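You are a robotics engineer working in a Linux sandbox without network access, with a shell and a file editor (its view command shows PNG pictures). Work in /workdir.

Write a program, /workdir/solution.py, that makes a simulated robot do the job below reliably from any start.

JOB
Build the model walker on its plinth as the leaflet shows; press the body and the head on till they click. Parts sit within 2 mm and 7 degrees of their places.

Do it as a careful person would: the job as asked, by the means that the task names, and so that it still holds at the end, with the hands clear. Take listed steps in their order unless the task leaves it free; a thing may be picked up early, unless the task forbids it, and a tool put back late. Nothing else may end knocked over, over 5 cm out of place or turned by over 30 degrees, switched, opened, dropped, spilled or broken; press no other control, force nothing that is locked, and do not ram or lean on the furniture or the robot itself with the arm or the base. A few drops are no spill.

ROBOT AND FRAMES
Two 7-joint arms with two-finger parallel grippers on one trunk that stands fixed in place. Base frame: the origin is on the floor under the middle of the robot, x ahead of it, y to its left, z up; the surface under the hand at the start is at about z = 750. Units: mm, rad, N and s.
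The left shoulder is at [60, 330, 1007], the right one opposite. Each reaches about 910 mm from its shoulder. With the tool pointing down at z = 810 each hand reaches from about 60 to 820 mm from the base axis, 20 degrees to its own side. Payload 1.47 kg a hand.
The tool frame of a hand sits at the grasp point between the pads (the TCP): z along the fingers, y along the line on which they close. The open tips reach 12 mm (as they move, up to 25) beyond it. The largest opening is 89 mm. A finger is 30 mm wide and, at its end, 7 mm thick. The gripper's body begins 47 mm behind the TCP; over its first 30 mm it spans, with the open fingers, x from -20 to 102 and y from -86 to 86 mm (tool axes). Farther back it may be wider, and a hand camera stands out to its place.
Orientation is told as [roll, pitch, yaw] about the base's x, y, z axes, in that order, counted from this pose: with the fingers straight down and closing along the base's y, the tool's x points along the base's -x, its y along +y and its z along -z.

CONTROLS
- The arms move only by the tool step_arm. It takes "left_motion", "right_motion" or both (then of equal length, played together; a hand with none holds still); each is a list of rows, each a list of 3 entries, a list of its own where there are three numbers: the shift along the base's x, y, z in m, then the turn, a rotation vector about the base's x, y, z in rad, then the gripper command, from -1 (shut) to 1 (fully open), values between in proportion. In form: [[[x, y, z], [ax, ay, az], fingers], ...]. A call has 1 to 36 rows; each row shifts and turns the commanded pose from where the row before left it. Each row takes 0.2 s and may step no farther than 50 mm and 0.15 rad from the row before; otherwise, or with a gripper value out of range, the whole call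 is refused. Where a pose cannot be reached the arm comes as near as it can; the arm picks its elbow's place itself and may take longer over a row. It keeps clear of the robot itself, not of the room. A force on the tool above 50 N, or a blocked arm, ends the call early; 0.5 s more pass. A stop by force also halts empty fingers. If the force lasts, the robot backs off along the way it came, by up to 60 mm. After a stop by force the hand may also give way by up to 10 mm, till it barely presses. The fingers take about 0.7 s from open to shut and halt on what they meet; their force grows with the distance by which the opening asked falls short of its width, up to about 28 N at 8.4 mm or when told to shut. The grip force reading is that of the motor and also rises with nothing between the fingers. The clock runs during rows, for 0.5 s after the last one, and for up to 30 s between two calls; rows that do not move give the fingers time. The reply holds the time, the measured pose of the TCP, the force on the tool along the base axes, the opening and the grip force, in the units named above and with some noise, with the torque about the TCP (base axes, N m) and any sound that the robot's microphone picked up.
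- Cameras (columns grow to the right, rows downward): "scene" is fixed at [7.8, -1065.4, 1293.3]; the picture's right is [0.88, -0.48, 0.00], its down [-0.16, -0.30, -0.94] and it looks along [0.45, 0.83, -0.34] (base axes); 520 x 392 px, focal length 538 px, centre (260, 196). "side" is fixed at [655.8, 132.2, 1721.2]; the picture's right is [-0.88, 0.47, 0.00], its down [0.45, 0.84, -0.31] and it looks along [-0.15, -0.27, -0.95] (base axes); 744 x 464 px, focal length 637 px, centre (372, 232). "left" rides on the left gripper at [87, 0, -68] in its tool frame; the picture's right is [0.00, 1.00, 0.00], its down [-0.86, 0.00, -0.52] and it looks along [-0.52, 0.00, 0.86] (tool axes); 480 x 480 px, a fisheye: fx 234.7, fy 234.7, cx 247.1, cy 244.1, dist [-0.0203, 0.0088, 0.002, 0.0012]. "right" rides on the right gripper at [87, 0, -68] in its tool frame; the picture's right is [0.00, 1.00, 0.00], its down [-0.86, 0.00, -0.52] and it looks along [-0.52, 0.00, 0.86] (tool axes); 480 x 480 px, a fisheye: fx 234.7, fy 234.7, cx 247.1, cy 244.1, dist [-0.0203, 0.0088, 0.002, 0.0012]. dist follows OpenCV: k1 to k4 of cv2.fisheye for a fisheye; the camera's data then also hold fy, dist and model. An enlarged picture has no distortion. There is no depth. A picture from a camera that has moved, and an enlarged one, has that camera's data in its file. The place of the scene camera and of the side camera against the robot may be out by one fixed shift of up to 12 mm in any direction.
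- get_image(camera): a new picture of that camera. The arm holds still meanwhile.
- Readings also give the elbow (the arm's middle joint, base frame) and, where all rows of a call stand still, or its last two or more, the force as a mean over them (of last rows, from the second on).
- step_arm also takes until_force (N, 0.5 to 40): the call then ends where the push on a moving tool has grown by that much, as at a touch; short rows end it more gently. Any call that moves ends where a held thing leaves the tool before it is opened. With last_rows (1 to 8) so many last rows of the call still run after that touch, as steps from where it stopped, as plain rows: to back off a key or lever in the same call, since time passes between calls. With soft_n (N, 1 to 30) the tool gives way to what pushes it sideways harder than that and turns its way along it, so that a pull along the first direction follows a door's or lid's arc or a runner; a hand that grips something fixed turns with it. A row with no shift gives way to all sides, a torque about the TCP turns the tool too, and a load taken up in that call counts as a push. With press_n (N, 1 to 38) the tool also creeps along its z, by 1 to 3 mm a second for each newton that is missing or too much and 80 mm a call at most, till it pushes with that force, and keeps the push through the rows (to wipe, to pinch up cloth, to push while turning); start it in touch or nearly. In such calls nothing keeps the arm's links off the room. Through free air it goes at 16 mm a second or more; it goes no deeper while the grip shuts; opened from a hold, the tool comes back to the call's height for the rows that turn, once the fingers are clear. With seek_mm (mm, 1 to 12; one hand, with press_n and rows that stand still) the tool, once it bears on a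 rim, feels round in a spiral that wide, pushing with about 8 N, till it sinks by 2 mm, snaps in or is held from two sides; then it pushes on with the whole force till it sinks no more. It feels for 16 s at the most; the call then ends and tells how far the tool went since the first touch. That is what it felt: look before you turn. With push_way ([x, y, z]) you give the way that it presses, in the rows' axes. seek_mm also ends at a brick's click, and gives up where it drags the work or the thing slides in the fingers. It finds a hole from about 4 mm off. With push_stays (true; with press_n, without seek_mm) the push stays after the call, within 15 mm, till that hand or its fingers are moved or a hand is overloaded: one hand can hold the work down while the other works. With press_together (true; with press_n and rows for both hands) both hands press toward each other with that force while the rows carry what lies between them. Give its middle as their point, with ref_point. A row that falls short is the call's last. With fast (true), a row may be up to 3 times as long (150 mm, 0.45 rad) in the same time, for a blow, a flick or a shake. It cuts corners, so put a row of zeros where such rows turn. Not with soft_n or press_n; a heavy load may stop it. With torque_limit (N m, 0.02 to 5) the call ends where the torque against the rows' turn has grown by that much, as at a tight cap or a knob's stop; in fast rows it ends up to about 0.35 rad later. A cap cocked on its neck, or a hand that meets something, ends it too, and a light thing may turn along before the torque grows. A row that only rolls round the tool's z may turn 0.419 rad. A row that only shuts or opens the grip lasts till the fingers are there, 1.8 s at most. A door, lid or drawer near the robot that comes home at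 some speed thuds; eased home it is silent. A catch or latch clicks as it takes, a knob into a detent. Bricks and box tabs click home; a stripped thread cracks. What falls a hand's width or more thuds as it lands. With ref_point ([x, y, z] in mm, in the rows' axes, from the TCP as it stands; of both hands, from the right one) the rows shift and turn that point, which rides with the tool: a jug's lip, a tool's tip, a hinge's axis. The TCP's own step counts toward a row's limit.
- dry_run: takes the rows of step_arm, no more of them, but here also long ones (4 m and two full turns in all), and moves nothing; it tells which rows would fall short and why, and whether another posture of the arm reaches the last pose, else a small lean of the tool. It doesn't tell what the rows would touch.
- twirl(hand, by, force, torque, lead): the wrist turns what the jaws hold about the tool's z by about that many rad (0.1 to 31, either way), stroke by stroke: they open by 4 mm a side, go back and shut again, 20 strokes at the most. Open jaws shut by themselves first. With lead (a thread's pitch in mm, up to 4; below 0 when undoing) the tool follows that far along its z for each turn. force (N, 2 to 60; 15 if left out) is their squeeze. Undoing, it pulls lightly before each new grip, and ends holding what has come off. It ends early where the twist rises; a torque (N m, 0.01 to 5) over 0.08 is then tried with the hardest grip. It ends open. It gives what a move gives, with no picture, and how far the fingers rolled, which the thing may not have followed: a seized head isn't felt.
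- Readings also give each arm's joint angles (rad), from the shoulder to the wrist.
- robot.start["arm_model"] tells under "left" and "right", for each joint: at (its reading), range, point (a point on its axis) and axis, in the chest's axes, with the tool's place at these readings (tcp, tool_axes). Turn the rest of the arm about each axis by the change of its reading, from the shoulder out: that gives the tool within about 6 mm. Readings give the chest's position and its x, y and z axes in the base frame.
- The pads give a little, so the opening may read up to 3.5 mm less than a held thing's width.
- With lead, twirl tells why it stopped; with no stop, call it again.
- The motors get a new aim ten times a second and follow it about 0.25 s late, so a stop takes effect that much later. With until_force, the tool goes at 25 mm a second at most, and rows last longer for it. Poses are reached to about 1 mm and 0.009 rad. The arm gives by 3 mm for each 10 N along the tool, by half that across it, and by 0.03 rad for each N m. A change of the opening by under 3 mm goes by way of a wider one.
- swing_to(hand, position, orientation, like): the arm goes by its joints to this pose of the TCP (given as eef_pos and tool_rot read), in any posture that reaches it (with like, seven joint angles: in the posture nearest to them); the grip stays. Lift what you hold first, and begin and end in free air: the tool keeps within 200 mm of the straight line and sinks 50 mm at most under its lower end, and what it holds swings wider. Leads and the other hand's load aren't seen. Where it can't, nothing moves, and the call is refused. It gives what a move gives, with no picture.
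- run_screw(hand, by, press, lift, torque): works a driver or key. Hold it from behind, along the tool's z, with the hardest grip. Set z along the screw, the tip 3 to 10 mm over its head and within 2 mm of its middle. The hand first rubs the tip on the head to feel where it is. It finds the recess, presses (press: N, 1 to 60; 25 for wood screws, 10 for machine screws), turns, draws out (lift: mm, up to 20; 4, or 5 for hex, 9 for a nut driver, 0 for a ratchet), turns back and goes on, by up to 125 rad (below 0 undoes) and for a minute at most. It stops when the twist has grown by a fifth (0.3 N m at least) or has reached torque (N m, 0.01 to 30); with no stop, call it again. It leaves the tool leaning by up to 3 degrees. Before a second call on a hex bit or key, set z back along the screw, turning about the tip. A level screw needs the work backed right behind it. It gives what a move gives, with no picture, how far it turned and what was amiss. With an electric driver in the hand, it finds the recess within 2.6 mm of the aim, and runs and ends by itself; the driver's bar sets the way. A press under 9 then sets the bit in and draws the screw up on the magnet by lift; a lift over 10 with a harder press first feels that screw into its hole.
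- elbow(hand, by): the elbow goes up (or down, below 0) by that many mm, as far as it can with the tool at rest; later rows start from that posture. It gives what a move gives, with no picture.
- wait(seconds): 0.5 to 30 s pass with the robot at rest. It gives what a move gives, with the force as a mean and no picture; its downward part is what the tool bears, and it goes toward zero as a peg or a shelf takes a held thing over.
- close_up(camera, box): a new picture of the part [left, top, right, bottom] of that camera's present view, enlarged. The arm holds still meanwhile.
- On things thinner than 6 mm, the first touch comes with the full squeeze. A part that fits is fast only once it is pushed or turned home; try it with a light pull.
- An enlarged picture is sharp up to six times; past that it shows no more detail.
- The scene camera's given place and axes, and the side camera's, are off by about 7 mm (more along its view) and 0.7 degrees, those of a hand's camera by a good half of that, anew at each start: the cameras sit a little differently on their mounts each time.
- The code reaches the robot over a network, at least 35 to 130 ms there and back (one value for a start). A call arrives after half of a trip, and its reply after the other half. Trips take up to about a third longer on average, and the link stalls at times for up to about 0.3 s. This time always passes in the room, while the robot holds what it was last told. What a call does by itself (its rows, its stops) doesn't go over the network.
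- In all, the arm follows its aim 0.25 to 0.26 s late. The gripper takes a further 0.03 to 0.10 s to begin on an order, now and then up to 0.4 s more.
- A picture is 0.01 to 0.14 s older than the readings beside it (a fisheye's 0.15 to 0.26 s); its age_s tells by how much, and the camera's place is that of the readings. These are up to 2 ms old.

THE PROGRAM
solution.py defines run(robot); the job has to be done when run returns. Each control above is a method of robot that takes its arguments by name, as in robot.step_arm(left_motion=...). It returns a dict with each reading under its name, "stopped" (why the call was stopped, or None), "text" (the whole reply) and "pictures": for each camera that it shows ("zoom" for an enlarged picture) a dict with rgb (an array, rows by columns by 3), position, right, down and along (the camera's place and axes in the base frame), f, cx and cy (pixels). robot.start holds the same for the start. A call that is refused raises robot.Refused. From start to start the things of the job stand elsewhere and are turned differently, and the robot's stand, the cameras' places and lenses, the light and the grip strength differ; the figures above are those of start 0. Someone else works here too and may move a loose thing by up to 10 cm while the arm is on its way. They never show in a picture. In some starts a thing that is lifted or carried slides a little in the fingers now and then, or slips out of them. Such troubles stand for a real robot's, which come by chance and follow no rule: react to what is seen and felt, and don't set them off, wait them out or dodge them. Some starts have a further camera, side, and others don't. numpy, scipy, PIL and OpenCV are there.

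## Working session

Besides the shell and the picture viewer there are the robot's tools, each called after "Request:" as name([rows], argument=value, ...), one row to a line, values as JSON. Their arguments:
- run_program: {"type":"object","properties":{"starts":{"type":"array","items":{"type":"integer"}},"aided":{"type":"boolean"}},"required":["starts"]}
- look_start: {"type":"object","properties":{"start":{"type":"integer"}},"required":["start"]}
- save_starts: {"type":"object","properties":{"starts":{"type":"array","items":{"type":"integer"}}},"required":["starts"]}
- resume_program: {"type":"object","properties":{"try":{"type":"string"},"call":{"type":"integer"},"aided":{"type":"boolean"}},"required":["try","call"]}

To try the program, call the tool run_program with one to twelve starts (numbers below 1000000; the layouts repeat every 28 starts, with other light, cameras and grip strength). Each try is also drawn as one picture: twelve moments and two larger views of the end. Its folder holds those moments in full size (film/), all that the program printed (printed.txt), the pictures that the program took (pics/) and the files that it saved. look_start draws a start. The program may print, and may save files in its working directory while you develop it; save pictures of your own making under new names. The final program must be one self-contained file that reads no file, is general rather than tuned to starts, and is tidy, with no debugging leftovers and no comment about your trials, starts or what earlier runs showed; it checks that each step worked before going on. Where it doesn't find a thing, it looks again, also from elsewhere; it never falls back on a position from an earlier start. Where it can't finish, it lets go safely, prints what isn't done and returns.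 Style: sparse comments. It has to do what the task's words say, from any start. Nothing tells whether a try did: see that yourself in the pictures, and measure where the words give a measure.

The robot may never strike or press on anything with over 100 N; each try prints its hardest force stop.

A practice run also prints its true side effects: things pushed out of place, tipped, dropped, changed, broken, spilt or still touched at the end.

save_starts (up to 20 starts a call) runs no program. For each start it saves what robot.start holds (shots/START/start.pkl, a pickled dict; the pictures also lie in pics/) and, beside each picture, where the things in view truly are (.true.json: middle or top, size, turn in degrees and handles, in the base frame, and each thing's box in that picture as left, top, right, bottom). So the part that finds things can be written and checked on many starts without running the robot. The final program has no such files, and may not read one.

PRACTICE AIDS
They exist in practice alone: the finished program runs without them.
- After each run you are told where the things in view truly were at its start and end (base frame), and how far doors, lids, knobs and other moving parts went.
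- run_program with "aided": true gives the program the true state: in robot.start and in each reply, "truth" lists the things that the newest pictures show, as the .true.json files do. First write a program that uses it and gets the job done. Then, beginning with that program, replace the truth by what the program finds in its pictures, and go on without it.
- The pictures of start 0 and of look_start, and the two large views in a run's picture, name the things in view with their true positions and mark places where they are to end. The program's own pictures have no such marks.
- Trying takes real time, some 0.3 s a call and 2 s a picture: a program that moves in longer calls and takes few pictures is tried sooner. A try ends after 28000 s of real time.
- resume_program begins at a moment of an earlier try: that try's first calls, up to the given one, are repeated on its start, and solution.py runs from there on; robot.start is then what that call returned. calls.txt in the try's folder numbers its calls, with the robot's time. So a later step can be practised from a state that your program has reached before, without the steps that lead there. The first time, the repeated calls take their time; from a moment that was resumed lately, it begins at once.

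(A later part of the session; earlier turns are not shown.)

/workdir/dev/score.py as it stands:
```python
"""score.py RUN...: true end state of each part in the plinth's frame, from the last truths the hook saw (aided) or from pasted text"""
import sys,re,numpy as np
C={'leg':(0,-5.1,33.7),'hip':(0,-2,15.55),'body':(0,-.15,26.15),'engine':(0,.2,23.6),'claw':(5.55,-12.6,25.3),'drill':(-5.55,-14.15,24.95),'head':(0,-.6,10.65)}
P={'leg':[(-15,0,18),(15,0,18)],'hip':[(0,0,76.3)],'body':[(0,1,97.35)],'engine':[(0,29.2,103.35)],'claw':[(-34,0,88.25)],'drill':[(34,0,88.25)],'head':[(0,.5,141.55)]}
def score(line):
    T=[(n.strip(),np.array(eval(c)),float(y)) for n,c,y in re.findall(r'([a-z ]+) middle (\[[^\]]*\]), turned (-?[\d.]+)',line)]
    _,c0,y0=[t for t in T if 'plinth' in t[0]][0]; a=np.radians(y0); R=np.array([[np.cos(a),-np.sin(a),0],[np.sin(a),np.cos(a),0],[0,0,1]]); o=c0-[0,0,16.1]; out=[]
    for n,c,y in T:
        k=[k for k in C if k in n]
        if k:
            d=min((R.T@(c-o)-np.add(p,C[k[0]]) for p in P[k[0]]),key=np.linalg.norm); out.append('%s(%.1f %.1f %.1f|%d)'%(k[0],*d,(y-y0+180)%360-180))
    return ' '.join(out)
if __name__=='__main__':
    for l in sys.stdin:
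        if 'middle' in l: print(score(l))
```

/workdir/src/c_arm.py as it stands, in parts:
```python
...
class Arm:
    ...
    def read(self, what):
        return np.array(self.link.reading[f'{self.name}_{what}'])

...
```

Request:
run_program(starts=[200,201,202,203,204,205,206,207,208,209,210,211], aided=false)

```text
start 200: the program ran to its end; ended at 779 s after 476 calls; force stops 0; side effects: none; picture: runs/055_start200/film.png
truly, at the start (base frame, mm): display plinth middle [538.0, -260.0, 773.0], turned -12.0 degrees; walker leg middle [729.0, -194.0, 792.0], turned 62.0 degrees; walker leg middle [667.0, -359.0, 783.0], turned -95.0 degrees; walker hip block middle [547.0, -40.0, 770.0], turned -105.0 degrees; engine pack middle [841.0, -6.0, 778.0], turned 41.0 degrees; claw arm middle [754.0, 131.0, 784.0], turned -79.0 degrees; drill arm middle [540.0, 28.0, 761.0], turned -1.0 degrees; walker body middle [591.0, 114.0, 785.0], turned 52.0 degrees; walker head middle [672.0, -267.0, 769.0], turned -105.0 degrees; cream project board middle [694.0, -73.0, 754.0], turned -91.0 degrees
truly, at the end (base frame, mm): display plinth middle [464.0, -137.0, 766.0], turned -12.0 degrees; walker leg middle [448.0, -139.0, 801.0], turned -12.0 degrees; walker leg middle [478.0, -145.0, 801.0], turned -12.0 degrees; walker hip block middle [464.0, -139.0, 841.0], turned -12.0 degrees; engine pack middle [470.0, -108.0, 876.0], turned -11.0 degrees; claw arm middle [433.0, -143.0, 862.0], turned -12.0 degrees; drill arm middle [490.0, -156.0, 862.0], turned -12.0 degrees; walker body middle [464.0, -136.0, 873.0], turned -11.0 degrees; walker head middle [464.0, -136.0, 902.0], turned -11.0 degrees
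Taking stock, as the hip has left the fingers.
The walker is built.

start 201: the program ran to its end; ended at 880 s after 564 calls; force stops 0; side effects: none; picture: runs/055_start201/film.png
truly, at the start (base frame, mm): display plinth middle [678.0, -55.0, 775.0], turned 36.0 degrees; walker leg middle [620.0, 271.0, 792.0], turned -139.0 degrees; walker leg middle [769.0, 209.0, 792.0], turned 92.0 degrees; walker hip block middle [519.0, 139.0, 771.0], turned -173.0 degrees; engine pack middle [494.0, 81.0, 773.0], turned 70.0 degrees; claw arm middle [771.0, -153.0, 784.0], turned 96.0 degrees; drill arm middle [617.0, -221.0, 775.0], turned 121.0 degrees; walker body middle [714.0, 297.0, 782.0], turned -17.0 degrees; walker head middle [688.0, 225.0, 769.0], turned -101.0 degrees; cream project board middle [664.0, 39.0, 754.0], turned -90.0 degrees
truly, at the end (base frame, mm): display plinth middle [585.0, -4.0, 775.0], turned 36.0 degrees; walker leg middle [576.0, -17.0, 810.0], turned 37.0 degrees; walker leg middle [600.0, 1.0, 810.0], turned 36.0 degrees; walker hip block middle [586.0, -6.0, 850.0], turned 37.0 degrees; engine pack middle [567.0, 19.0, 885.0], turned 37.0 degrees; claw arm middle [569.0, -32.0, 871.0], turned 37.0 degrees; drill arm middle [616.0, 3.0, 871.0], turned 37.0 degrees; walker body middle [584.0, -3.0, 882.0], turned 37.0 degrees; walker head middle [584.0, -4.0, 911.0], turned 37.0 degrees
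Taking stock, as the leg has left the fingers.
Taking stock, as the claw has left the fingers.
Taking stock, as the fingers did not close on the head as planned.
The walker is built.

start 202: the program ran to its end; ended at 592 s after 395 calls; force stops 0; side effects: none; picture: runs/055_start202/film.png
truly, at the start (base frame, mm): display plinth middle [501.0, -91.0, 775.0], turned -92.0 degrees; walker leg middle [595.0, 56.0, 792.0], turned 6.0 degrees; walker leg middle [420.0, -328.0, 783.0], turned 52.0 degrees; walker hip block middle [672.0, -158.0, 774.0], turned 120.0 degrees; engine pack middle [630.0, 4.0, 782.0], turned -1.0 degrees; claw arm middle [690.0, 65.0, 784.0], turned -46.0 degrees; drill arm middle [580.0, -259.0, 784.0], turned -119.0 degrees; walker body middle [673.0, -84.0, 785.0], turned 106.0 degrees; walker head middle [582.0, -354.0, 769.0], turned -90.0 degrees; cream project board middle [588.0, -119.0, 754.0], turned -92.0 degrees
truly, at the end (base frame, mm): display plinth middle [501.0, -90.0, 775.0], turned -92.0 degrees; walker leg middle [496.0, -75.0, 810.0], turned -92.0 degrees; walker leg middle [495.0, -105.0, 810.0], turned -92.0 degrees; walker hip block middle [499.0, -90.0, 850.0], turned -92.0 degrees; engine pack middle [530.0, -91.0, 885.0], turned -92.0 degrees; claw arm middle [490.0, -60.0, 871.0], turned -92.0 degrees; drill arm middle [487.0, -119.0, 871.0], turned -92.0 degrees; walker body middle [502.0, -90.0, 882.0], turned -92.0 degrees; walker head middle [502.0, -90.0, 911.0], turned -92.0 degrees
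The walker is built.

start 203: the program ran to its end; ended at 845 s after 512 calls; force stops 0; side effects: none; picture: runs/055_start203/film.png
truly, at the start (base frame, mm): display plinth middle [663.0, -45.0, 775.0], turned 154.0 degrees; walker leg middle [667.0, 80.0, 792.0], turned -90.0 degrees; walker leg middle [549.0, -300.0, 792.0], turned 89.0 degrees; walker hip block middle [650.0, -366.0, 774.0], turned 90.0 degrees; engine pack middle [701.0, -204.0, 782.0], turned -15.0 degrees; claw arm middle [511.0, -30.0, 784.0], turned 44.0 degrees; drill arm middle [430.0, -390.0, 775.0], turned 56.0 degrees; walker body middle [498.0, -204.0, 785.0], turned -7.0 degrees; walker head middle [645.0, -244.0, 769.0], turned -4.0 degrees; cream project board middle [620.0, -151.0, 754.0], turned -92.0 degrees
truly, at the end (base frame, mm): display plinth middle [415.0, 56.0, 766.0], turned 154.0 degrees; walker leg middle [431.0, 54.0, 801.0], turned 154.0 degrees; walker leg middle [404.0, 67.0, 801.0], turned 154.0 degrees; walker hip block middle [417.0, 58.0, 841.0], turned 154.0 degrees; engine pack middle [403.0, 31.0, 877.0], turned 155.0 degrees; claw arm middle [448.0, 55.0, 862.0], turned 154.0 degrees; drill arm middle [395.0, 81.0, 862.0], turned 155.0 degrees; walker body middle [415.0, 56.0, 873.0], turned 155.0 degrees; walker head middle [416.0, 56.0, 902.0], turned 154.0 degrees
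Taking stock, as the leg has left the fingers.
Taking stock, as the hip has left the fingers.
Taking stock, as the hip has left the fingers.
Taking stock, as the body has left the fingers.
Taking stock, as the engine has left the fingers.
The walker is built.

start 204: the program ran to its end; ended at 705 s after 445 calls; force stops 0; side effects: none; picture: runs/055_start204/film.png
truly, at the start (base frame, mm): display plinth middle [441.0, 10.0, 771.0], turned 84.0 degrees; walker leg middle [519.0, 197.0, 792.0], turned -16.0 degrees; walker leg middle [562.0, -10.0, 792.0], turned 168.0 degrees; walker hip block middle [496.0, -157.0, 774.0], turned 1.0 degrees; engine pack middle [569.0, 263.0, 773.0], turned -58.0 degrees; claw arm middle [386.0, 146.0, 775.0], turned 169.0 degrees; drill arm middle [641.0, -288.0, 775.0], turned 166.0 degrees; walker body middle [618.0, 156.0, 785.0], turned 89.0 degrees; walker head middle [464.0, 215.0, 765.0], turned -89.0 degrees; cream project board middle [607.0, -19.0, 754.0], turned -90.0 degrees
truly, at the end (base frame, mm): display plinth middle [394.0, 7.0, 766.0], turned 84.0 degrees; walker leg middle [400.0, 22.0, 801.0], turned 84.0 degrees; walker leg middle [397.0, -8.0, 801.0], turned 84.0 degrees; walker hip block middle [396.0, 7.0, 841.0], turned 84.0 degrees; engine pack middle [365.0, 11.0, 876.0], turned 84.0 degrees; claw arm middle [403.0, -23.0, 862.0], turned 84.0 degrees; drill arm middle [410.0, 35.0, 862.0], turned 84.0 degrees; walker body middle [393.0, 8.0, 873.0], turned 84.0 degrees; walker head middle [393.0, 8.0, 902.0], turned 84.0 degrees
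The walker is built.

start 205: the program ran to its end; ended at 718 s after 474 calls; force stops 0; side effects: none; picture: runs/055_start205/film.png
truly, at the start (base frame, mm): display plinth middle [738.0, -108.0, 775.0], turned -171.0 degrees; walker leg middle [648.0, 133.0, 792.0], turned -108.0 degrees; walker leg middle [676.0, -207.0, 792.0], turned 80.0 degrees; walker hip block middle [694.0, -17.0, 774.0], turned -170.0 degrees; engine pack middle [560.0, 211.0, 782.0], turned 177.0 degrees; claw arm middle [619.0, 90.0, 784.0], turned -91.0 degrees; drill arm middle [628.0, -136.0, 784.0], turned 171.0 degrees; walker body middle [765.0, 203.0, 785.0], turned -12.0 degrees; walker head middle [690.0, 200.0, 769.0], turned 65.0 degrees; cream project board middle [656.0, 3.0, 754.0], turned -94.0 degrees
truly, at the end (base frame, mm): display plinth middle [572.0, -15.0, 775.0], turned -171.0 degrees; walker leg middle [557.0, -13.0, 810.0], turned -171.0 degrees; walker leg middle [586.0, -8.0, 810.0], turned -171.0 degrees; walker hip block middle [572.0, -14.0, 850.0], turned -171.0 degrees; engine pack middle [577.0, -45.0, 885.0], turned -171.0 degrees; claw arm middle [599.0, 1.0, 871.0], turned -171.0 degrees; drill arm middle [541.0, -7.0, 871.0], turned -171.0 degrees; walker body middle [572.0, -17.0, 882.0], turned -171.0 degrees; walker head middle [572.0, -16.0, 911.0], turned -171.0 degrees
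Taking stock, as the plinth has left the fingers.
Taking stock, as the plinth has left the fingers.
Taking stock, as the swing was stopped: stopped (right hand): the held thing left the tool; the commanded pose is now the measured one.
The walker is built.

start 206: the program ran to its end; ended at 679 s after 458 calls; force stops 0; side effects: none; picture: runs/055_start206/film.png
truly, at the start (base frame, mm): display plinth middle [597.0, 142.0, 775.0], turned 64.0 degrees; walker leg middle [531.0, -245.0, 792.0], turned -54.0 degrees; walker leg middle [635.0, -223.0, 792.0], turned 77.0 degrees; walker hip block middle [647.0, -117.0, 774.0], turned 46.0 degrees; engine pack middle [486.0, 66.0, 773.0], turned 18.0 degrees; claw arm middle [744.0, -162.0, 784.0], turned 57.0 degrees; drill arm middle [544.0, -125.0, 784.0], turned 38.0 degrees; walker body middle [674.0, -336.0, 785.0], turned 28.0 degrees; walker head middle [614.0, -14.0, 769.0], turned -61.0 degrees
truly, at the end (base frame, mm): display plinth middle [430.0, 165.0, 766.0], turned 64.0 degrees; walker leg middle [442.0, 177.0, 801.0], turned 64.0 degrees; walker leg middle [428.0, 150.0, 801.0], turned 64.0 degrees; walker hip block middle [432.0, 164.0, 841.0], turned 64.0 degrees; engine pack middle [404.0, 178.0, 876.0], turned 64.0 degrees; claw arm middle [428.0, 133.0, 862.0], turned 64.0 degrees; drill arm middle [455.0, 186.0, 862.0], turned 64.0 degrees; walker body middle [429.0, 166.0, 873.0], turned 64.0 degrees; walker head middle [430.0, 165.0, 902.0], turned 64.0 degrees
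Taking stock, as the leg does not go in.
The walker is built.

start 207: the program ran to its end; ended at 680 s after 420 calls; force stops 0; side effects: none; picture: runs/055_start207/film.png
truly, at the start (base frame, mm): display plinth middle [480.0, 86.0, 775.0], turned -17.0 degrees; walker leg middle [620.0, 205.0, 792.0], turned -80.0 degrees; walker leg middle [563.0, -306.0, 783.0], turned -62.0 degrees; walker hip block middle [459.0, -188.0, 770.0], turned 82.0 degrees; engine pack middle [483.0, -69.0, 782.0], turned 35.0 degrees; claw arm middle [706.0, 215.0, 784.0], turned 134.0 degrees; drill arm middle [762.0, -149.0, 788.0], turned -68.0 degrees; walker body middle [552.0, -34.0, 785.0], turned 132.0 degrees; walker head middle [453.0, 281.0, 760.0], turned -13.0 degrees; cream project board middle [605.0, 0.0, 754.0], turned -90.0 degrees
truly, at the end (base frame, mm): display plinth middle [524.0, 93.0, 775.0], turned -17.0 degrees; walker leg middle [537.0, 84.0, 810.0], turned -17.0 degrees; walker leg middle [508.0, 93.0, 810.0], turned -17.0 degrees; walker hip block middle [524.0, 91.0, 850.0], turned -17.0 degrees; engine pack middle [533.0, 121.0, 885.0], turned -17.0 degrees; claw arm middle [493.0, 90.0, 871.0], turned -17.0 degrees; drill arm middle [549.0, 72.0, 871.0], turned -17.0 degrees; walker body middle [525.0, 94.0, 882.0], turned -17.0 degrees; walker head middle [525.0, 93.0, 911.0], turned -17.0 degrees
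Taking stock, as the drill is not seen in the fingers.
The walker is built.

start 208: the program ran to its end; ended at 658 s after 409 calls; force stops 0; side effects: none; picture: runs/055_start208/film.png
truly, at the start (base frame, mm): display plinth middle [509.0, 192.0, 775.0], turned 171.0 degrees; walker leg middle [497.0, -31.0, 792.0], turned 30.0 degrees; walker leg middle [685.0, -26.0, 792.0], turned 37.0 degrees; walker hip block middle [626.0, -115.0, 774.0], turned 141.0 degrees; engine pack middle [520.0, 277.0, 782.0], turned 113.0 degrees; claw arm middle [434.0, 9.0, 775.0], turned 163.0 degrees; drill arm middle [471.0, -237.0, 775.0], turned -98.0 degrees; walker body middle [557.0, -142.0, 785.0], turned -90.0 degrees; walker head middle [494.0, -107.0, 769.0], turned 104.0 degrees; cream project board middle [607.0, 36.0, 754.0], turned -90.0 degrees
truly, at the end (base frame, mm): display plinth middle [525.0, 104.0, 775.0], turned 171.0 degrees; walker leg middle [511.0, 111.0, 810.0], turned 172.0 degrees; walker leg middle [541.0, 106.0, 810.0], turned 172.0 degrees; walker hip block middle [525.0, 105.0, 850.0], turned 172.0 degrees; engine pack middle [521.0, 74.0, 885.0], turned 172.0 degrees; claw arm middle [556.0, 111.0, 871.0], turned 172.0 degrees; drill arm middle [498.0, 121.0, 871.0], turned 172.0 degrees; walker body middle [525.0, 102.0, 882.0], turned 172.0 degrees; walker head middle [525.0, 103.0, 911.0], turned 172.0 degrees
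The walker is built.

start 209: the program ran to its end; ended at 689 s after 446 calls; force stops 0; side effects: none; picture: runs/055_start209/film.png
truly, at the start (base frame, mm): display plinth middle [464.0, 276.0, 773.0], turned 15.0 degrees; walker leg middle [459.0, -34.0, 783.0], turned -38.0 degrees; walker leg middle [578.0, -183.0, 792.0], turned -21.0 degrees; walker hip block middle [686.0, -197.0, 773.0], turned 113.0 degrees; engine pack middle [739.0, 205.0, 782.0], turned -130.0 degrees; claw arm middle [410.0, 176.0, 775.0], turned -101.0 degrees; drill arm middle [563.0, 161.0, 784.0], turned -132.0 degrees; walker body middle [713.0, -52.0, 785.0], turned -65.0 degrees; walker head middle [727.0, 77.0, 769.0], turned -51.0 degrees; cream project board middle [613.0, 53.0, 754.0], turned -91.0 degrees
truly, at the end (base frame, mm): display plinth middle [573.0, 20.0, 775.0], turned 24.0 degrees; walker leg middle [562.0, 10.0, 810.0], turned 25.0 degrees; walker leg middle [589.0, 22.0, 810.0], turned 24.0 degrees; walker hip block middle [574.0, 18.0, 850.0], turned 24.0 degrees; engine pack middle [562.0, 47.0, 885.0], turned 24.0 degrees; claw arm middle [551.0, -3.0, 871.0], turned 24.0 degrees; drill arm middle [605.0, 20.0, 871.0], turned 24.0 degrees; walker body middle [573.0, 21.0, 882.0], turned 24.0 degrees; walker head middle [573.0, 21.0, 911.0], turned 24.0 degrees
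Taking stock, as the fingers did not close on the plinth as planned.
Taking stock, as the body has left the fingers.
The walker is built.

start 210: the program ran to its end; ended at 576 s after 366 calls; force stops 0; side effects: none; picture: runs/055_start210/film.png
truly, at the start (base frame, mm): display plinth middle [570.0, -48.0, 775.0], turned -134.0 degrees; walker leg middle [536.0, 136.0, 792.0], turned 9.0 degrees; walker leg middle [648.0, 184.0, 792.0], turned 50.0 degrees; walker hip block middle [755.0, -202.0, 774.0], turned -155.0 degrees; engine pack middle [512.0, 88.0, 778.0], turned -178.0 degrees; claw arm middle [721.0, -94.0, 784.0], turned 44.0 degrees; drill arm middle [679.0, -206.0, 784.0], turned 169.0 degrees; walker body middle [742.0, 151.0, 785.0], turned 148.0 degrees; walker head middle [789.0, -128.0, 769.0], turned 87.0 degrees; cream project board middle [661.0, 3.0, 754.0], turned -90.0 degrees
truly, at the end (base frame, mm): display plinth middle [571.0, -48.0, 775.0], turned -134.0 degrees; walker leg middle [578.0, -34.0, 810.0], turned -134.0 degrees; walker leg middle [557.0, -56.0, 810.0], turned -134.0 degrees; walker hip block middle [570.0, -47.0, 850.0], turned -134.0 degrees; engine pack middle [592.0, -69.0, 885.0], turned -134.0 degrees; claw arm middle [583.0, -19.0, 871.0], turned -134.0 degrees; drill arm middle [541.0, -61.0, 871.0], turned -134.0 degrees; walker body middle [572.0, -49.0, 882.0], turned -134.0 degrees; walker head middle [572.0, -49.0, 911.0], turned -134.0 degrees
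The walker is built.

start 211: the program ran to its end; ended at 785 s after 473 calls; force stops 0; side effects: none; picture: runs/055_start211/film.png
truly, at the start (base frame, mm): display plinth middle [571.0, -68.0, 775.0], turned 105.0 degrees; walker leg middle [432.0, 118.0, 783.0], turned -174.0 degrees; walker leg middle [425.0, -92.0, 761.0], turned 151.0 degrees; walker hip block middle [657.0, -351.0, 765.0], turned -76.0 degrees; engine pack middle [448.0, -38.0, 773.0], turned 64.0 degrees; claw arm middle [525.0, 209.0, 780.0], turned 28.0 degrees; drill arm middle [732.0, -112.0, 784.0], turned 49.0 degrees; walker body middle [666.0, 150.0, 785.0], turned 126.0 degrees; walker head middle [514.0, 34.0, 769.0], turned -161.0 degrees; cream project board middle [605.0, -50.0, 754.0], turned -90.0 degrees
truly, at the end (base frame, mm): display plinth middle [571.0, -68.0, 775.0], turned 105.0 degrees; walker leg middle [580.0, -82.0, 810.0], turned 105.0 degrees; walker leg middle [573.0, -52.0, 810.0], turned 105.0 degrees; walker hip block middle [574.0, -68.0, 850.0], turned 105.0 degrees; engine pack middle [544.0, -76.0, 885.0], turned 105.0 degrees; claw arm middle [592.0, -94.0, 871.0], turned 105.0 degrees; drill arm middle [577.0, -37.0, 871.0], turned 105.0 degrees; walker body middle [571.0, -69.0, 882.0], turned 105.0 degrees; walker head middle [571.0, -69.0, 911.0], turned 104.0 degrees
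Taking stock, as the hip has left the fingers.
Taking stock, as the body is not where it was.
The walker is built.
```

```bash
cd /workdir && cp solution.py bak/solution_055.py && cat > /tmp/r055.txt <<'EOF'
display plinth middle [464.0, -137.0, 766.0], turned -12.0 degrees; walker leg middle [448.0, -139.0, 801.0], turned -12.0 degrees; walker leg middle [478.0, -145.0, 801.0], turned -12.0 degrees; walker hip block middle [464.0, -139.0, 841.0], turned -12.0 degrees; engine pack middle [470.0, -108.0, 876.0], turned -11.0 degrees; claw arm middle [433.0, -143.0, 862.0], turned -12.0 degrees; drill arm middle [490.0, -156.0, 862.0], turned -12.0 degrees; walker body middle [464.0, -136.0, 873.0], turned -11.0 degrees; walker head middle [464.0, -136.0, 902.0], turned -11.0 degrees
display plinth middle [585.0, -4.0, 775.0], turned 36.0 degrees; walker leg middle [576.0, -17.0, 810.0], turned 37.0 degrees; walker leg middle [600.0, 1.0, 810.0], turned 36.0 degrees; walker hip block middle [586.0, -6.0, 850.0], turned 37.0 degrees; engine pack middle [567.0, 19.0, 885.0], turned 37.0 degrees; claw arm middle [569.0, -32.0, 871.0], turned 37.0 degrees; drill arm middle [616.0, 3.0, 871.0], turned 37.0 degrees; walker body middle [584.0, -3.0, 882.0], turned 37.0 degrees; walker head middle [584.0, -4.0, 911.0], turned 37.0 degrees
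display plinth middle [501.0, -90.0, 775.0], turned -92.0 degrees; walker leg middle [496.0, -75.0, 810.0], turned -92.0 degrees; walker leg middle [495.0, -105.0, 810.0], turned -92.0 degrees; walker hip block middle [499.0, -90.0, 850.0], turned -92.0 degrees; engine pack middle [530.0, -91.0, 885.0], turned -92.0 degrees; claw arm middle [490.0, -60.0, 871.0], turned -92.0 degrees; drill arm middle [487.0, -119.0, 871.0], turned -92.0 degrees; walker body middle [502.0, -90.0, 882.0], turned -92.0 degrees; walker head middle [502.0, -90.0, 911.0], turned -92.0 degrees
display plinth middle [415.0, 56.0, 766.0], turned 154.0 degrees; walker leg middle [431.0, 54.0, 801.0], turned 154.0 degrees; walker leg middle [404.0, 67.0, 801.0], turned 154.0 degrees; walker hip block middle [417.0, 58.0, 841.0], turned 154.0 degrees; engine pack middle [403.0, 31.0, 877.0], turned 155.0 degrees; claw arm middle [448.0, 55.0, 862.0], turned 154.0 degrees; drill arm middle [395.0, 81.0, 862.0], turned 155.0 degrees; walker body middle [415.0, 56.0, 873.0], turned 155.0 degrees; walker head middle [416.0, 56.0, 902.0], turned 154.0 degrees
display plinth middle [394.0, 7.0, 766.0], turned 84.0 degrees; walker leg middle [400.0, 22.0, 801.0], turned 84.0 degrees; walker leg middle [397.0, -8.0, 801.0], turned 84.0 degrees; walker hip block middle [396.0, 7.0, 841.0], turned 84.0 degrees; engine pack middle [365.0, 11.0, 876.0], turned 84.0 degrees; claw arm middle [403.0, -23.0, 862.0], turned 84.0 degrees; drill arm middle [410.0, 35.0, 862.0], turned 84.0 degrees; walker body middle [393.0, 8.0, 873.0], turned 84.0 degrees; walker head middle [393.0, 8.0, 902.0], turned 84.0 degrees
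display plinth middle [572.0, -15.0, 775.0], turned -171.0 degrees; walker leg middle [557.0, -13.0, 810.0], turned -171.0 degrees; walker leg middle [586.0, -8.0, 810.0], turned -171.0 degrees; walker hip block middle [572.0, -14.0, 850.0], turned -171.0 degrees; engine pack middle [577.0, -45.0, 885.0], turned -171.0 degrees; claw arm middle [599.0, 1.0, 871.0], turned -171.0 degrees; drill arm middle [541.0, -7.0, 871.0], turned -171.0 degrees; walker body middle [572.0, -17.0, 882.0], turned -171.0 degrees; walker head middle [572.0, -16.0, 911.0], turned -171.0 degrees
display plinth middle [430.0, 165.0, 766.0], turned 64.0 degrees; walker leg middle [442.0, 177.0, 801.0], turned 64.0 degrees; walker leg middle [428.0, 150.0, 801.0], turned 64.0 degrees; walker hip block middle [432.0, 164.0, 841.0], turned 64.0 degrees; engine pack middle [404.0, 178.0, 876.0], turned 64.0 degrees; claw arm middle [428.0, 133.0, 862.0], turned 64.0 degrees; drill arm middle [455.0, 186.0, 862.0], turned 64.0 degrees; walker body middle [429.0, 166.0, 873.0], turned 64.0 degrees; walker head middle [430.0, 165.0, 902.0], turned 64.0 degrees
display plinth middle [524.0, 93.0, 775.0], turned -17.0 degrees; walker leg middle [537.0, 84.0, 810.0], turned -17.0 degrees; walker leg middle [508.0, 93.0, 810.0], turned -17.0 degrees; walker hip block middle [524.0, 91.0, 850.0], turned -17.0 degrees; engine pack middle [533.0, 121.0, 885.0], turned -17.0 degrees; claw arm middle [493.0, 90.0, 871.0], turned -17.0 degrees; drill arm middle [549.0, 72.0, 871.0], turned -17.0 degrees; walker body middle [525.0, 94.0, 882.0], turned -17.0 degrees; walker head middle [525.0, 93.0, 911.0], turned -17.0 degrees
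display plinth middle [525.0, 104.0, 775.0], turned 171.0 degrees; walker leg middle [511.0, 111.0, 810.0], turned 172.0 degrees; walker leg middle [541.0, 106.0, 810.0], turned 172.0 degrees; walker hip block middle [525.0, 105.0, 850.0], turned 172.0 degrees; engine pack middle [521.0, 74.0, 885.0], turned 172.0 degrees; claw arm middle [556.0, 111.0, 871.0], turned 172.0 degrees; drill arm middle [498.0, 121.0, 871.0], turned 172.0 degrees; walker body middle [525.0, 102.0, 882.0], turned 172.0 degrees; walker head middle [525.0, 103.0, 911.0], turned 172.0 degrees
display plinth middle [573.0, 20.0, 775.0], turned 24.0 degrees; walker leg middle [562.0, 10.0, 810.0], turned 25.0 degrees; walker leg middle [589.0, 22.0, 810.0], turned 24.0 degrees; walker hip block middle [574.0, 18.0, 850.0], turned 24.0 degrees; engine pack middle [562.0, 47.0, 885.0], turned 24.0 degrees; claw arm middle [551.0, -3.0, 871.0], turned 24.0 degrees; drill arm middle [605.0, 20.0, 871.0], turned 24.0 degrees; walker body middle [573.0, 21.0, 882.0], turned 24.0 degrees; walker head middle [573.0, 21.0, 911.0], turned 24.0 degrees
display plinth middle [571.0, -48.0, 775.0], turned -134.0 degrees; walker leg middle [578.0, -34.0, 810.0], turned -134.0 degrees; walker leg middle [557.0, -56.0, 810.0], turned -134.0 degrees; walker hip block middle [570.0, -47.0, 850.0], turned -134.0 degrees; engine pack middle [592.0, -69.0, 885.0], turned -134.0 degrees; claw arm middle [583.0, -19.0, 871.0], turned -134.0 degrees; drill arm middle [541.0, -61.0, 871.0], turned -134.0 degrees; walker body middle [572.0, -49.0, 882.0], turned -134.0 degrees; walker head middle [572.0, -49.0, 911.0], turned -134.0 degrees
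display plinth middle [571.0, -68.0, 775.0], turned 105.0 degrees; walker leg middle [580.0, -82.0, 810.0], turned 105.0 degrees; walker leg middle [573.0, -52.0, 810.0], turned 105.0 degrees; walker hip block middle [574.0, -68.0, 850.0], turned 105.0 degrees; engine pack middle [544.0, -76.0, 885.0], turned 105.0 degrees; claw arm middle [592.0, -94.0, 871.0], turned 105.0 degrees; drill arm middle [577.0, -37.0, 871.0], turned 105.0 degrees; walker body middle [571.0, -69.0, 882.0], turned 105.0 degrees; walker head middle [571.0, -69.0, 911.0], turned 104.0 degrees
EOF
python dev/score.py < /tmp/r055.txt | paste <(seq 200 211) -; ls runs/055_start200; head -20 runs/055_start200/calls.txt; grep -c snap runs/055_start2*/calls.txt
```

```text
200	leg(-0.2 -0.2 -0.6|0) leg(0.4 0.2 -0.6|0) hip(0.4 0.0 -0.7|0) engine(-0.2 0.2 -0.8|1) claw(-0.6 0.3 -1.4|0) drill(0.9 1.0 -1.1|0) body(-0.2 0.1 -0.4|1) head(-0.2 1.1 -0.1|1)
201	leg(0.1 -0.1 -0.6|1) leg(0.1 0.3 -0.6|0) hip(-0.4 -0.2 -0.7|1) engine(-1.0 -0.2 -0.8|1) claw(-1.0 -0.6 -1.4|1) drill(0.7 1.6 -1.1|1) body(-0.2 0.5 -0.4|1) head(-0.8 0.7 -0.1|1)
202	leg(0.2 -0.4 -0.6|0) leg(0.2 -0.4 -0.6|0) hip(0.1 0.0 -0.7|0) engine(-0.0 -0.4 -0.8|0) claw(-1.1 0.6 -1.4|0) drill(1.0 1.2 -1.1|0) body(-0.0 0.1 -0.4|0) head(-0.0 1.1 -0.1|0)
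203	leg(-0.3 -0.1 -0.6|0) leg(-0.3 0.0 -0.6|0) hip(-0.9 -0.7 -0.7|0) engine(-0.2 -1.7 0.2|1) claw(-1.6 -1.0 -1.4|0) drill(0.5 0.4 -1.1|1) body(0.0 -0.8 -0.4|1) head(-0.9 -0.3 -0.1|0)
204	leg(0.5 0.7 -0.6|0) leg(0.4 0.5 -0.6|0) hip(0.2 0.0 -0.7|0) engine(0.9 -0.1 -0.8|0) claw(-0.4 0.5 -1.4|0) drill(1.1 1.2 -1.1|0) body(0.9 0.2 -0.4|0) head(0.9 1.2 -0.1|0)
205	leg(-0.5 0.8 -0.6|0) leg(0.1 0.4 -0.6|0) hip(-0.2 1.0 -0.7|0) engine(-0.2 1.0 -0.8|0) claw(-0.7 1.0 -1.4|0) drill(0.9 1.4 -1.1|0) body(0.3 1.1 -0.4|0) head(0.2 1.1 -0.1|0)
206	leg(1.0 -0.4 -0.6|0) leg(0.6 0.3 -0.6|0) hip(-0.0 -0.2 -0.7|0) engine(0.3 -0.3 -0.8|0) claw(-1.2 0.4 -1.4|0) drill(1.4 0.9 -1.1|0) body(0.5 0.5 -0.4|0) head(0.0 0.1 -0.1|0)
207	leg(0.1 0.3 -0.6|0) leg(-0.3 0.4 -0.6|0) hip(0.6 0.1 -0.7|0) engine(0.4 0.0 -0.8|0) claw(-0.3 0.7 -1.4|0) drill(1.6 1.4 -1.1|0) body(0.7 0.4 -0.4|0) head(1.0 0.4 -0.1|0)
208	leg(-0.1 0.4 -0.6|1) leg(-0.5 0.6 -0.6|1) hip(0.2 1.0 -0.7|1) engine(-0.7 0.9 -0.8|1) claw(-1.1 0.8 -1.4|1) drill(0.9 1.6 -1.1|1) body(-0.3 1.1 -0.4|1) head(-0.2 1.1 -0.1|1)
209	leg(0.9 0.4 -0.6|1) leg(0.4 0.4 -0.6|0) hip(0.1 -0.2 -0.7|0) engine(0.9 -0.3 -0.8|0) claw(-1.0 0.5 -1.4|0) drill(0.8 1.1 -1.1|0) body(0.4 0.1 -0.4|0) head(0.4 1.0 -0.1|0)
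210	leg(0.1 0.4 -0.6|0) leg(0.5 0.6 -0.6|0) hip(-0.0 0.6 -0.7|0) engine(0.5 0.3 -0.8|0) claw(-0.7 1.1 -1.4|0) drill(1.7 1.6 -1.1|0) body(0.0 0.6 -0.4|0) head(0.0 1.5 -0.1|0)
211	leg(-0.9 0.0 -0.6|0) leg(-0.1 -1.0 -0.6|0) hip(-0.8 -0.9 -0.7|0) engine(-0.7 -1.2 -0.8|0) claw(-2.1 -1.0 -1.4|0) drill(-0.1 0.3 -1.1|0) body(-1.0 -0.6 -0.4|0) head(-1.0 0.4 -0.1|-1)
calls.txt
film
film.png
pics
printed.txt
solution.py
1 5.4 s swing_to
2 7.8 s swing_to
3 8.0 s get_image
4 8.1 s get_image
5 9.9 s close_up
6 10.1 s close_up
7 12.7 s swing_to
8 15.6 s swing_to
9 15.7 s close_up
10 18.4 s swing_to
11 18.5 s close_up
12 22.5 s swing_to
13 22.6 s close_up
14 27.8 s swing_to
15 27.9 s close_up
16 33.8 s swing_to
17 37.1 s swing_to
18 37.3 s close_up
19 40.7 s swing_to
20 40.9 s close_up
runs/055_start200/calls.txt:0
runs/055_start201/calls.txt:0
runs/055_start202/calls.txt:0
runs/055_start203/calls.txt:0
runs/055_start204/calls.txt:0
runs/055_start205/calls.txt:0
runs/055_start206/calls.txt:0
runs/055_start207/calls.txt:0
runs/055_start208/calls.txt:0
runs/055_start209/calls.txt:0
runs/055_start210/calls.txt:0
runs/055_start211/calls.txt:0
```

View /workdir/runs/055_start203/film.png

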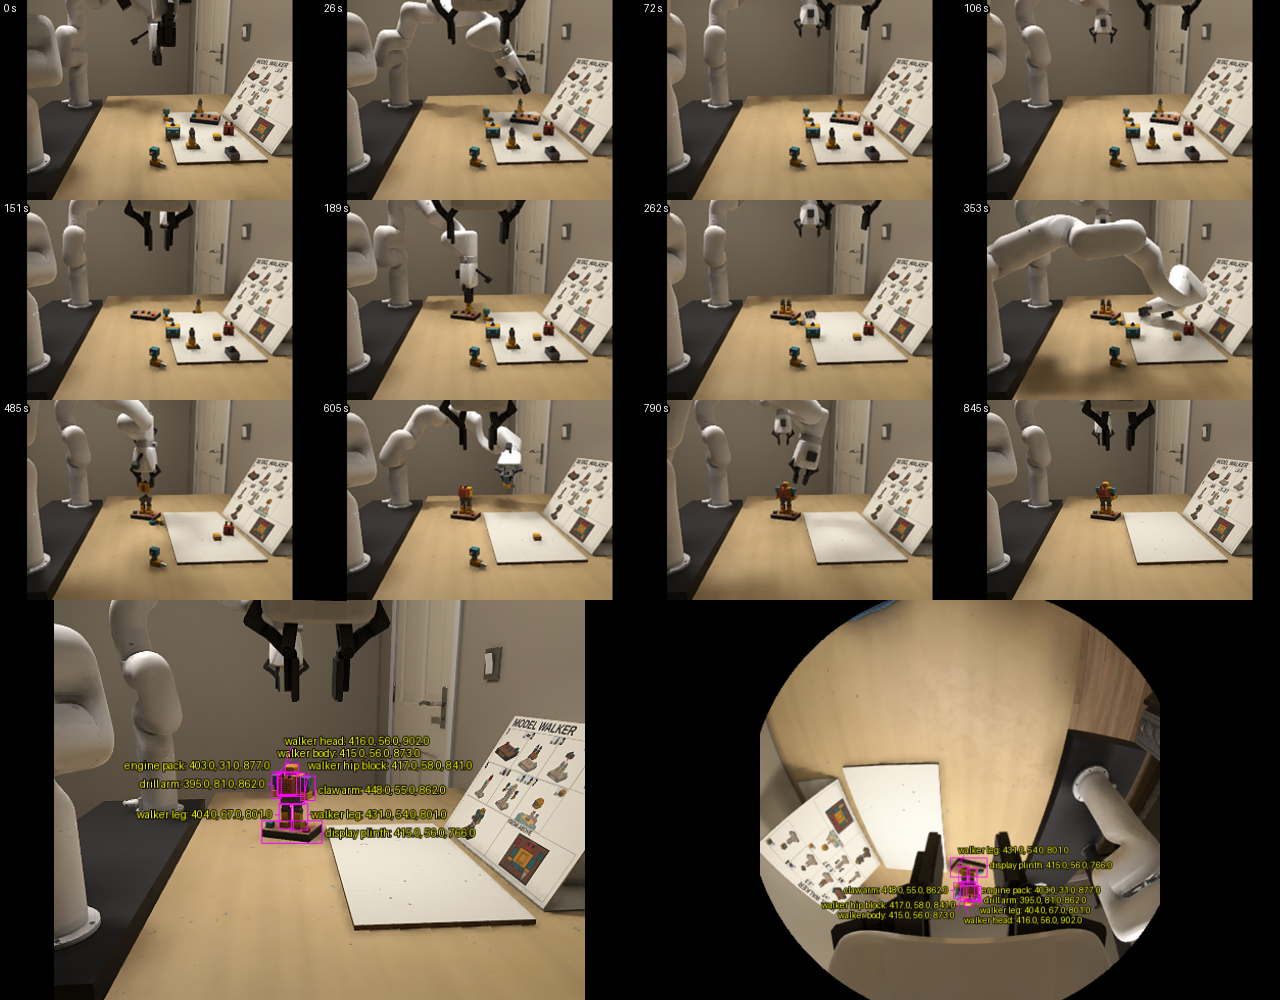

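```bash
cd /workdir && grep -n "def snug" -B2 -A75 src/l_build.py | head -190; cat dev/arms.py; ls runs/055_start211/pics | tail -8; ls runs/055_start211/film
```

```text
249-                and (k in self.clicked or not STEPS[k].clicks))
250-
251:    def snug(self, k):
252-        """Whether an arm is right home. It hangs from its peg, so its lean tells as much as the gap at its shoulder."""
253-        lean = -self.room.model[k].pose[:3, 2] @ self.place_of(k)[:3, :3] @ STEPS[k].way
254-        return self.shortfall(k, SHOULDER) + 30 * lean < 4.1
255-
256-    def arm_lost(self, hand):
257-        """Whether an arm has been jolted off the model."""
258-        arms = [self.room.model[k] for k in ARMS if k in self.room.model]
259-        views = arms and [hand.eye.look([thing.centre for thing in arms], 80)]
260-        lost = [thing for thing in arms if not shown(thing, views, self.room.besides(thing) + [hand.load])]
261-        for thing in lost:
262-            self.room.remove(thing)
263-        return bool(lost)
264-
265-    def push_home(self, hand, k):
266-        """Pushes the held part along its way in; tells whether it went in far enough to be let go."""
267-        step, place = STEPS[k], self.place_of(k)
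268-        way = place[:3, :3] @ step.way
269-
270-        def left():
271-            hand.check_load()
272-            return (place @ hand.hold.tool - hand.pose)[:3, 3] @ way
273-
274-        def caught():
275-            return left() < step.travel - 1.5
276-
277-        def clicked():
278-            return any(word in sound for sound in self.link.heard for word in ('snap', 'click'))
279-
280-        if k in ARMS:
281-            # Drawn back a little, an arm leaves the model upright, which would else spring back and throw it out.
282-            hand.probe(shifted(hand.pose, way * (left() + 2)), 6, 3.5)
283-            hand.step(way * min(0, left() - EASED), speed=4, rest=2)
284-            self.sight_load(hand)
285-            if left() + self.sway(hand, k, way) > 4.5:
286-                return False
287-            for _ in range(3):
288-                if abs(left() - EASED) > .7:
289-                    hand.step(way * .8 * (left() - EASED), speed=4, rest=2)
290-            return True
291-        self.link.heard.clear()
292-        hand.probe(shifted(hand.pose, way * (left() + 2)), 8)
293-        if not step.clicks:
294-            return left() < 2.5
295-        # Once in its catch, a part would lift the model if drawn back. So it waits there until a lost arm is back on.
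296-        if not clicked() and caught() and self.arm_lost(hand):
297-            return True
298-        for force in (CLICK, 1.5 * CLICK):
299-            if not clicked() and left() < step.travel + 1:
300-                hand.press(way, left() + force / 2.5, force)
301-        if clicked() or self.reseated[k] > 1 and left() < 1:
302-            self.clicked.add(k)
303-        return k in self.clicked or caught()
304-
305-    def aim(self, hand, k, offset):
306-        """Brings the held part to an offset from its place, by sight."""
307-        self.sight_load(hand)
308-        self.sight_parents(hand, k)
309-        place = self.place_of(k)
310-        self.check_room(hand, place)
311-        hand.settle(shifted(place, offset) @ hand.hold.tool, place[:3, :3] @ STEPS[k].way)
312-
313-    def withdraw(self, hand, k):
314-        """Takes the held part back out of its joint and up, clear of the model."""
315-        _, lined, _, above = self.way_in(k)
316-        hand.check_load()
317-        out = max(0, (self.place_of(k)[:3, 3] + lined - hand.load.pose[:3, 3]) @ unit(lined))
318-        hand.step(unit(lined) * out, speed=15, rest=2)
319-        hand.check_load()
320-        return (self.place_of(k)[:3, 3] + above - hand.load.pose[:3, 3]) * Z
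321-
322-    def insert(self, hand, k, offsets):
323-        """Lines the held part up by way of some offsets, pushes it home, lets go and checks it."""
324-        thing, lined = hand.load, self.way_in(k)[1]
325-        across = (self.place_of(k)[:3, :3] @ arc(Z, STEPS[k].way)).T[:2]
326-        try:
--
399-            self.stop_short[k] += .2 if self.snug(k) else -.4
400-
401:    def snug_arms(self):
402-        """The arms are a loose fit: any jolt, even from nudging the other one, may work them out a little."""
403-        for _ in range(8):
404-            self.nudge([k for k in ARMS if k in self.room.model and not self.snug(k)])
405-
406-    def reseat(self, k):
407-        """Takes hold of a part that is on the model but not home, and pushes it in."""
408-        self.reseated[k] += 1
409-        thing = self.room.model[k]
410-        if k in ARMS and self.reseated[k] != 3:
411-            return self.nudge([k])
412-        sites = [Site(self.room, thing, T, self.way_in(k)[:2], steepest=.8, weight=1.6) for T in (thing.pose, self.place_of(k))]
413-        found = best_hold(self.hands, sites, holds(thing.kind))
414-        if found and self.grasp(found[1], thing, found[2]):
415-            self.insert(found[1], k, [])
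416-
417-    def unfinished(self):
418-        """The numbers of the steps whose parts are not on the model, or not home."""
419-        model = self.room.model
420-        bearing = {p for k in model for p in STEPS[k].parents}
421-        return [k for k in range(1, len(STEPS)) if k not in model or k not in bearing and not self.seated(k)]
422-
423-    def next_step(self):
424-        return next((k for k in self.unfinished() if k not in self.room.model or self.reseated[k] < 4), None)
425-
426-    def free_hands(self):
427-        for hand in self.hands:
428-            if hand.load:
429-                self.put_away(hand)
430-
431-    def carry_on(self):
432-        """Takes stock, then goes on with the leaflet's steps until a last look finds them all done."""
433-        self.free_hands()
434-        if not self.room.things:
435-            self.learn_cameras()
436-        self.survey()
437-        if set(self.unfinished()) & set(self.room.model):
438-            self.inspect()
439-        if len(self.room.model) == 1:
440-            self.stand_plinth()
441-        while True:
442-            while k := self.next_step():
443-                if k in self.room.model:
444-                    self.reseat(k)
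445-                else:
446-                    self.attach(k)
447-            self.inspect()
448-            if not self.next_step():
449-                self.snug_arms()
450-                if not self.next_step():
451-                    return
452-
453-    def work(self):
454-        best, troubles = 0, 0
455-        while troubles < PATIENCE:
456-            try:
457-                self.carry_on()
458-                break
459-            except Exception as trouble:
460-                print(f'Taking stock, as {trouble}.')
461-                troubles = 0 if len(self.room.model) > best else troubles + 1
462-                best = max(best, len(self.room.model))
463-        for tidy in (self.free_hands, self.free_hands, lambda: self.use(None)):
464-            with contextlib.suppress(Trouble):
465-                tidy()
466-        left = [STEPS[k].kind for k in self.unfinished()]
467-        print(f'Not done: {", ".join(left)}.' if left else 'The walker is built.')
468-
469-
470-def run(robot):
471-    Builder(robot).work()
import sys,pickle,numpy as np,re
sys.path.insert(0,'dev'); from score import C,P
for run in sys.argv[1:]:
    D=pickle.load(open(f'runs/{run}/dev.pkl','rb')); tt={}
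    for l in open(f'runs/{run}/log.txt'):
        m=re.match(r'\s*(\d+) c(\d+)\s+(.*)',l)
        if m: tt.setdefault(int(m[2]),[int(m[1]),[]])[1].append(m[3][:14])
    last=None; pc=0
    for v in D['views']:
        T={x['name']:x for x in v['truth']}
        if 'walker body' not in T: continue
        b=T['walker body']; a=np.radians(b['yaw']); R=np.array([[np.cos(a),-np.sin(a),0],[np.sin(a),np.cos(a),0],[0,0,1]]); out=[]
        for n,k in(('claw arm','claw'),('drill arm','drill')):
            if n in T:
                d=R.T@(np.array(T[n]['centre'])-b['centre'])-(np.add(P[k][0],C[k])-np.add(P['body'][0],C['body']))
                if np.linalg.norm(d)<8: out.append('%s %5.1f %5.1f %5.1f t%s y%.1f'%(k,*d,T[n]['tilt'],(T[n]['yaw']-b['yaw']+180)%360-180))
        ev=[e for c in range(pc+1,v['call']+1) for e in tt.get(c,[0,[]])[1] if re.match('nudge|push_home|attach|reseat',e)]; pc=v['call']
        t=max([tt[c][0] for c in tt if c<=v['call']] or [0])
        if out and (out!=last or ev): print(t,'body',b['centre'],b['tilt'],' | '.join(out),ev)
        last=out
518_zoom.json
518_zoom.png
519_zoom.json
519_zoom.png
520_zoom.json
520_zoom.png
521_zoom.json
521_zoom.png
00_0s.png
01_24s.png
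02_67s.png
03_99s.png
04_132s.png
05_193s.png
06_249s.png
07_344s.png
08_432s.png
09_536s.png
10_734s.png
11_785s.png
```

```bash
cd /workdir && sed -n 1,140p src/a_*.py; ls src; python - <<'EOF'
import json,glob
f=sorted(glob.glob('shots/0/pics/*side*.true.json'))[0]
print(open(f).read()[:3000])
EOF
```

```text
"""Builds the model walker on its plinth. Units: mm, rad, N. Poses are 4x4 matrices."""
import collections
import contextlib
import functools
import itertools
import math

import cv2
import numpy as np
from scipy.ndimage import map_coordinates
from scipy.spatial import ConvexHull, cKDTree
from scipy.spatial.transform import Rotation

# ---------------------------------------------------------------- geometry

X, Y, Z = np.eye(3)


def unit(v):
    v = np.asarray(v, float)
    return v / np.maximum(np.linalg.norm(v, axis=-1, keepdims=True), 1e-12)


def rot(v):
    return cv2.Rodrigues(np.asarray(v, float))[0]


def rotvec(R):
    return Rotation.from_matrix(R[:3, :3]).as_rotvec()


def pose(p=(0, 0, 0), R=np.eye(3)):
    T = np.eye(4)
    T[:3, :3], T[:3, 3] = R, p
    return T


def inv(T):
    return pose(-T[:3, :3].T @ T[:3, 3], T[:3, :3].T)


def apply(T, points):
    return np.asarray(points) @ T[:3, :3].T + T[:3, 3]


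def shifted(T, d):
    return pose(T[:3, 3] + d, T[:3, :3])


def turned(T, w, about):
    R = rot(w)
    return pose(about + R @ (T[:3, 3] - about), R @ T[:3, :3])


def gap(A, B, point=(0, 0, 0)):
    """Distance (at a point of the body) and angle between two poses."""
    cos = (np.trace(A[:3, :3].T @ B[:3, :3]) - 1) / 2
    return np.linalg.norm(apply(A, point) - apply(B, point)), math.acos(min(1, max(-1, cos)))


def angle(a, b):
    return math.acos(min(1, max(-1, float(unit(a) @ unit(b)))))


def tilt(T):
    return angle(T[:3, 2], Z)


def heading(T):
    return math.atan2(T[1, 0] - T[0, 1], T[0, 0] + T[1, 1])


def wrap(a):
    return (a + math.pi) % (2 * math.pi) - math.pi


def arc(a, b):
    """The shortest rotation that takes direction a to b."""
    axis = np.cross(a, b)
    if np.linalg.norm(axis) < 1e-6:
        axis = np.cross(a, X if abs(unit(a)[0]) < .9 else Y)
    return rot(unit(axis) * angle(a, b))


def middle_of(points):
    points = np.reshape(points, (-1, 3))
    return (points.min(0) + points.max(0)) / 2


def sphere(n):
    k = np.arange(n) + .5
    z, a = 1 - 2 * k / n, k * math.pi * (3 - 5 ** .5)
    return np.c_[np.sqrt(1 - z * z) * np.cos(a), np.sqrt(1 - z * z) * np.sin(a), z]


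def box(x, y, z, r=0):
    """Corners of a box given by its three ranges (a number: symmetric), rounded by r."""
    spans = np.array([(-s, s) if np.isscalar(s) else s for s in (x, y, z)], float)
    if not r:
        return np.array(list(itertools.product(*spans)))
    octant = unit([d for d in itertools.product(range(3), repeat=3) if sum(d) == 2])
    middle, half = spans.mean(1), np.abs(np.diff(spans)[:, 0]) / 2 - r
    return np.vstack([middle + np.array(s) * (half + r * octant)
                      for s in itertools.product((-1, 1), repeat=3)])


def disc(axis, centre, radius, n=16):
    a = np.arange(n) * 2 * math.pi / n
    return np.roll(np.c_[0 * a, np.cos(a), np.sin(a)], axis, 1) * radius * 1.01 + centre


def rod(axis, centre, radius, span):
    return np.vstack([disc(axis, np.add(centre, np.eye(3)[axis] * s), radius) for s in span])


def peg(x, y, z0, z1, chamfer, inset):
    return np.vstack([box(x, y, (z0, z1 - chamfer)), box(x - inset, y - inset, (z1, z1))])


YELLOW, TEAL, RED, GREY, CLAY, WHITE, WOOD, PLAIN, STEEL = range(9)


class Shape:
    """A union of coloured convex solids, each given by its corner points."""

    def __init__(self, solids, step=1.5):
        self.colours, self.step = np.array([c for c, _ in solids] + [-1]), step
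        self.solids = [np.asarray(v, float) for _, v in solids]
        self.corners = np.vstack(self.solids)
        self.centre = middle_of(self.corners)
        self.radius = np.linalg.norm(self.corners - self.centre, axis=1).max()
        self.hull = self.corners[ConvexHull(self.corners).vertices]
        self.planes, self.facets, edges = [], [], []
        for k, verts in enumerate(self.solids):
            hull = ConvexHull(verts)
            eq = hull.equations
            self.planes.append(eq[np.unique(eq.round(4), axis=0, return_index=True)[1]])
            self.facets += [(verts[tri], e[:3]) for tri, e in zip(hull.simplices, eq)]
            for i, (tri, around) in enumerate(zip(hull.simplices, hull.neighbors)):
                for m, j in enumerate(around):
a_geom.py
b_parts.py
c_arm.py
d_eyes.py
e_colour.py
f_fit.py
g_find.py
h_room.py
i_plan.py
j_hand.py
k_survey.py
l_build.py
{"time_s": 0.0, "things": [{"name": "display plinth", "centre": [541.0, 130.0, 775.0], "size": [116.0, 84.0, 32.0], "yaw": 76.0, "tilt": 0, "foot_top_z": [759.0, 791.0], "box": [401, 351, 479, 446]}, {"name": "walker leg", "centre": [689.0, -221.0, 792.0], "size": [23.0, 42.0, 67.0], "yaw": -62.0, "tilt": 0, "foot_top_z": [759.0, 826.0], "box": [230, 226, 260, 256]}, {"name": "walker leg", "centre": [674.0, -140.0, 792.0], "size": [23.0, 42.0, 67.0], "yaw": 63.0, "tilt": 0, "foot_top_z": [759.0, 826.0], "box": [262, 267, 290, 289]}, {"name": "walker hip block", "centre": [372.0, -290.0, 765.0], "size": [49.0, 30.0, 31.0], "yaw": -94.0, "tilt": 0, "foot_top_z": [750.0, 781.0], "box": [387, 106, 414, 140]}, {"name": "engine pack", "centre": [483.0, -30.0, 782.0], "size": [34.0, 21.0, 47.0], "yaw": -170.0, "tilt": 0, "foot_top_z": [759.0, 806.0], "box": [407, 269, 434, 297]}, {"name": "claw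 arm", "centre": [585.0, -242.0, 784.0], "size": [29.0, 49.0, 51.0], "yaw": 48.0, "tilt": 0, "foot_top_z": [759.0, 810.0], "box": [284, 181, 316, 206]}, {"name": "drill arm", "centre": [666.0, -304.0, 784.0], "size": [29.0, 51.0, 51.0], "yaw": 13.0, "tilt": 0, "foot_top_z": [759.0, 810.0], "box": [224, 179, 248, 207]}, {"name": "walker body", "centre": [486.0, -197.0, 785.0], "size": [50.0, 48.0, 52.0], "yaw": -15.0, "tilt": 0, "foot_top_z": [759.0, 811.0], "box": [349, 173, 385, 210]}, {"name": "walker head", "centre": [449.0, 29.0, 761.0], "size": [24.0, 23.0, 21.0], "yaw": 83.0, "tilt": 90, "foot_top_z": [750.0, 773.0], "box": [448, 298, 467, 319]}, {"name": "cream project board", "centre": [600.0, -79.0, 754.0], "size": [480.0, 260.0, 9.0], "yaw": -90.0, "tilt": 0, "foot_top_z": [750.0, 759.0], "box": [197, 133, 491, 464]}]}
```

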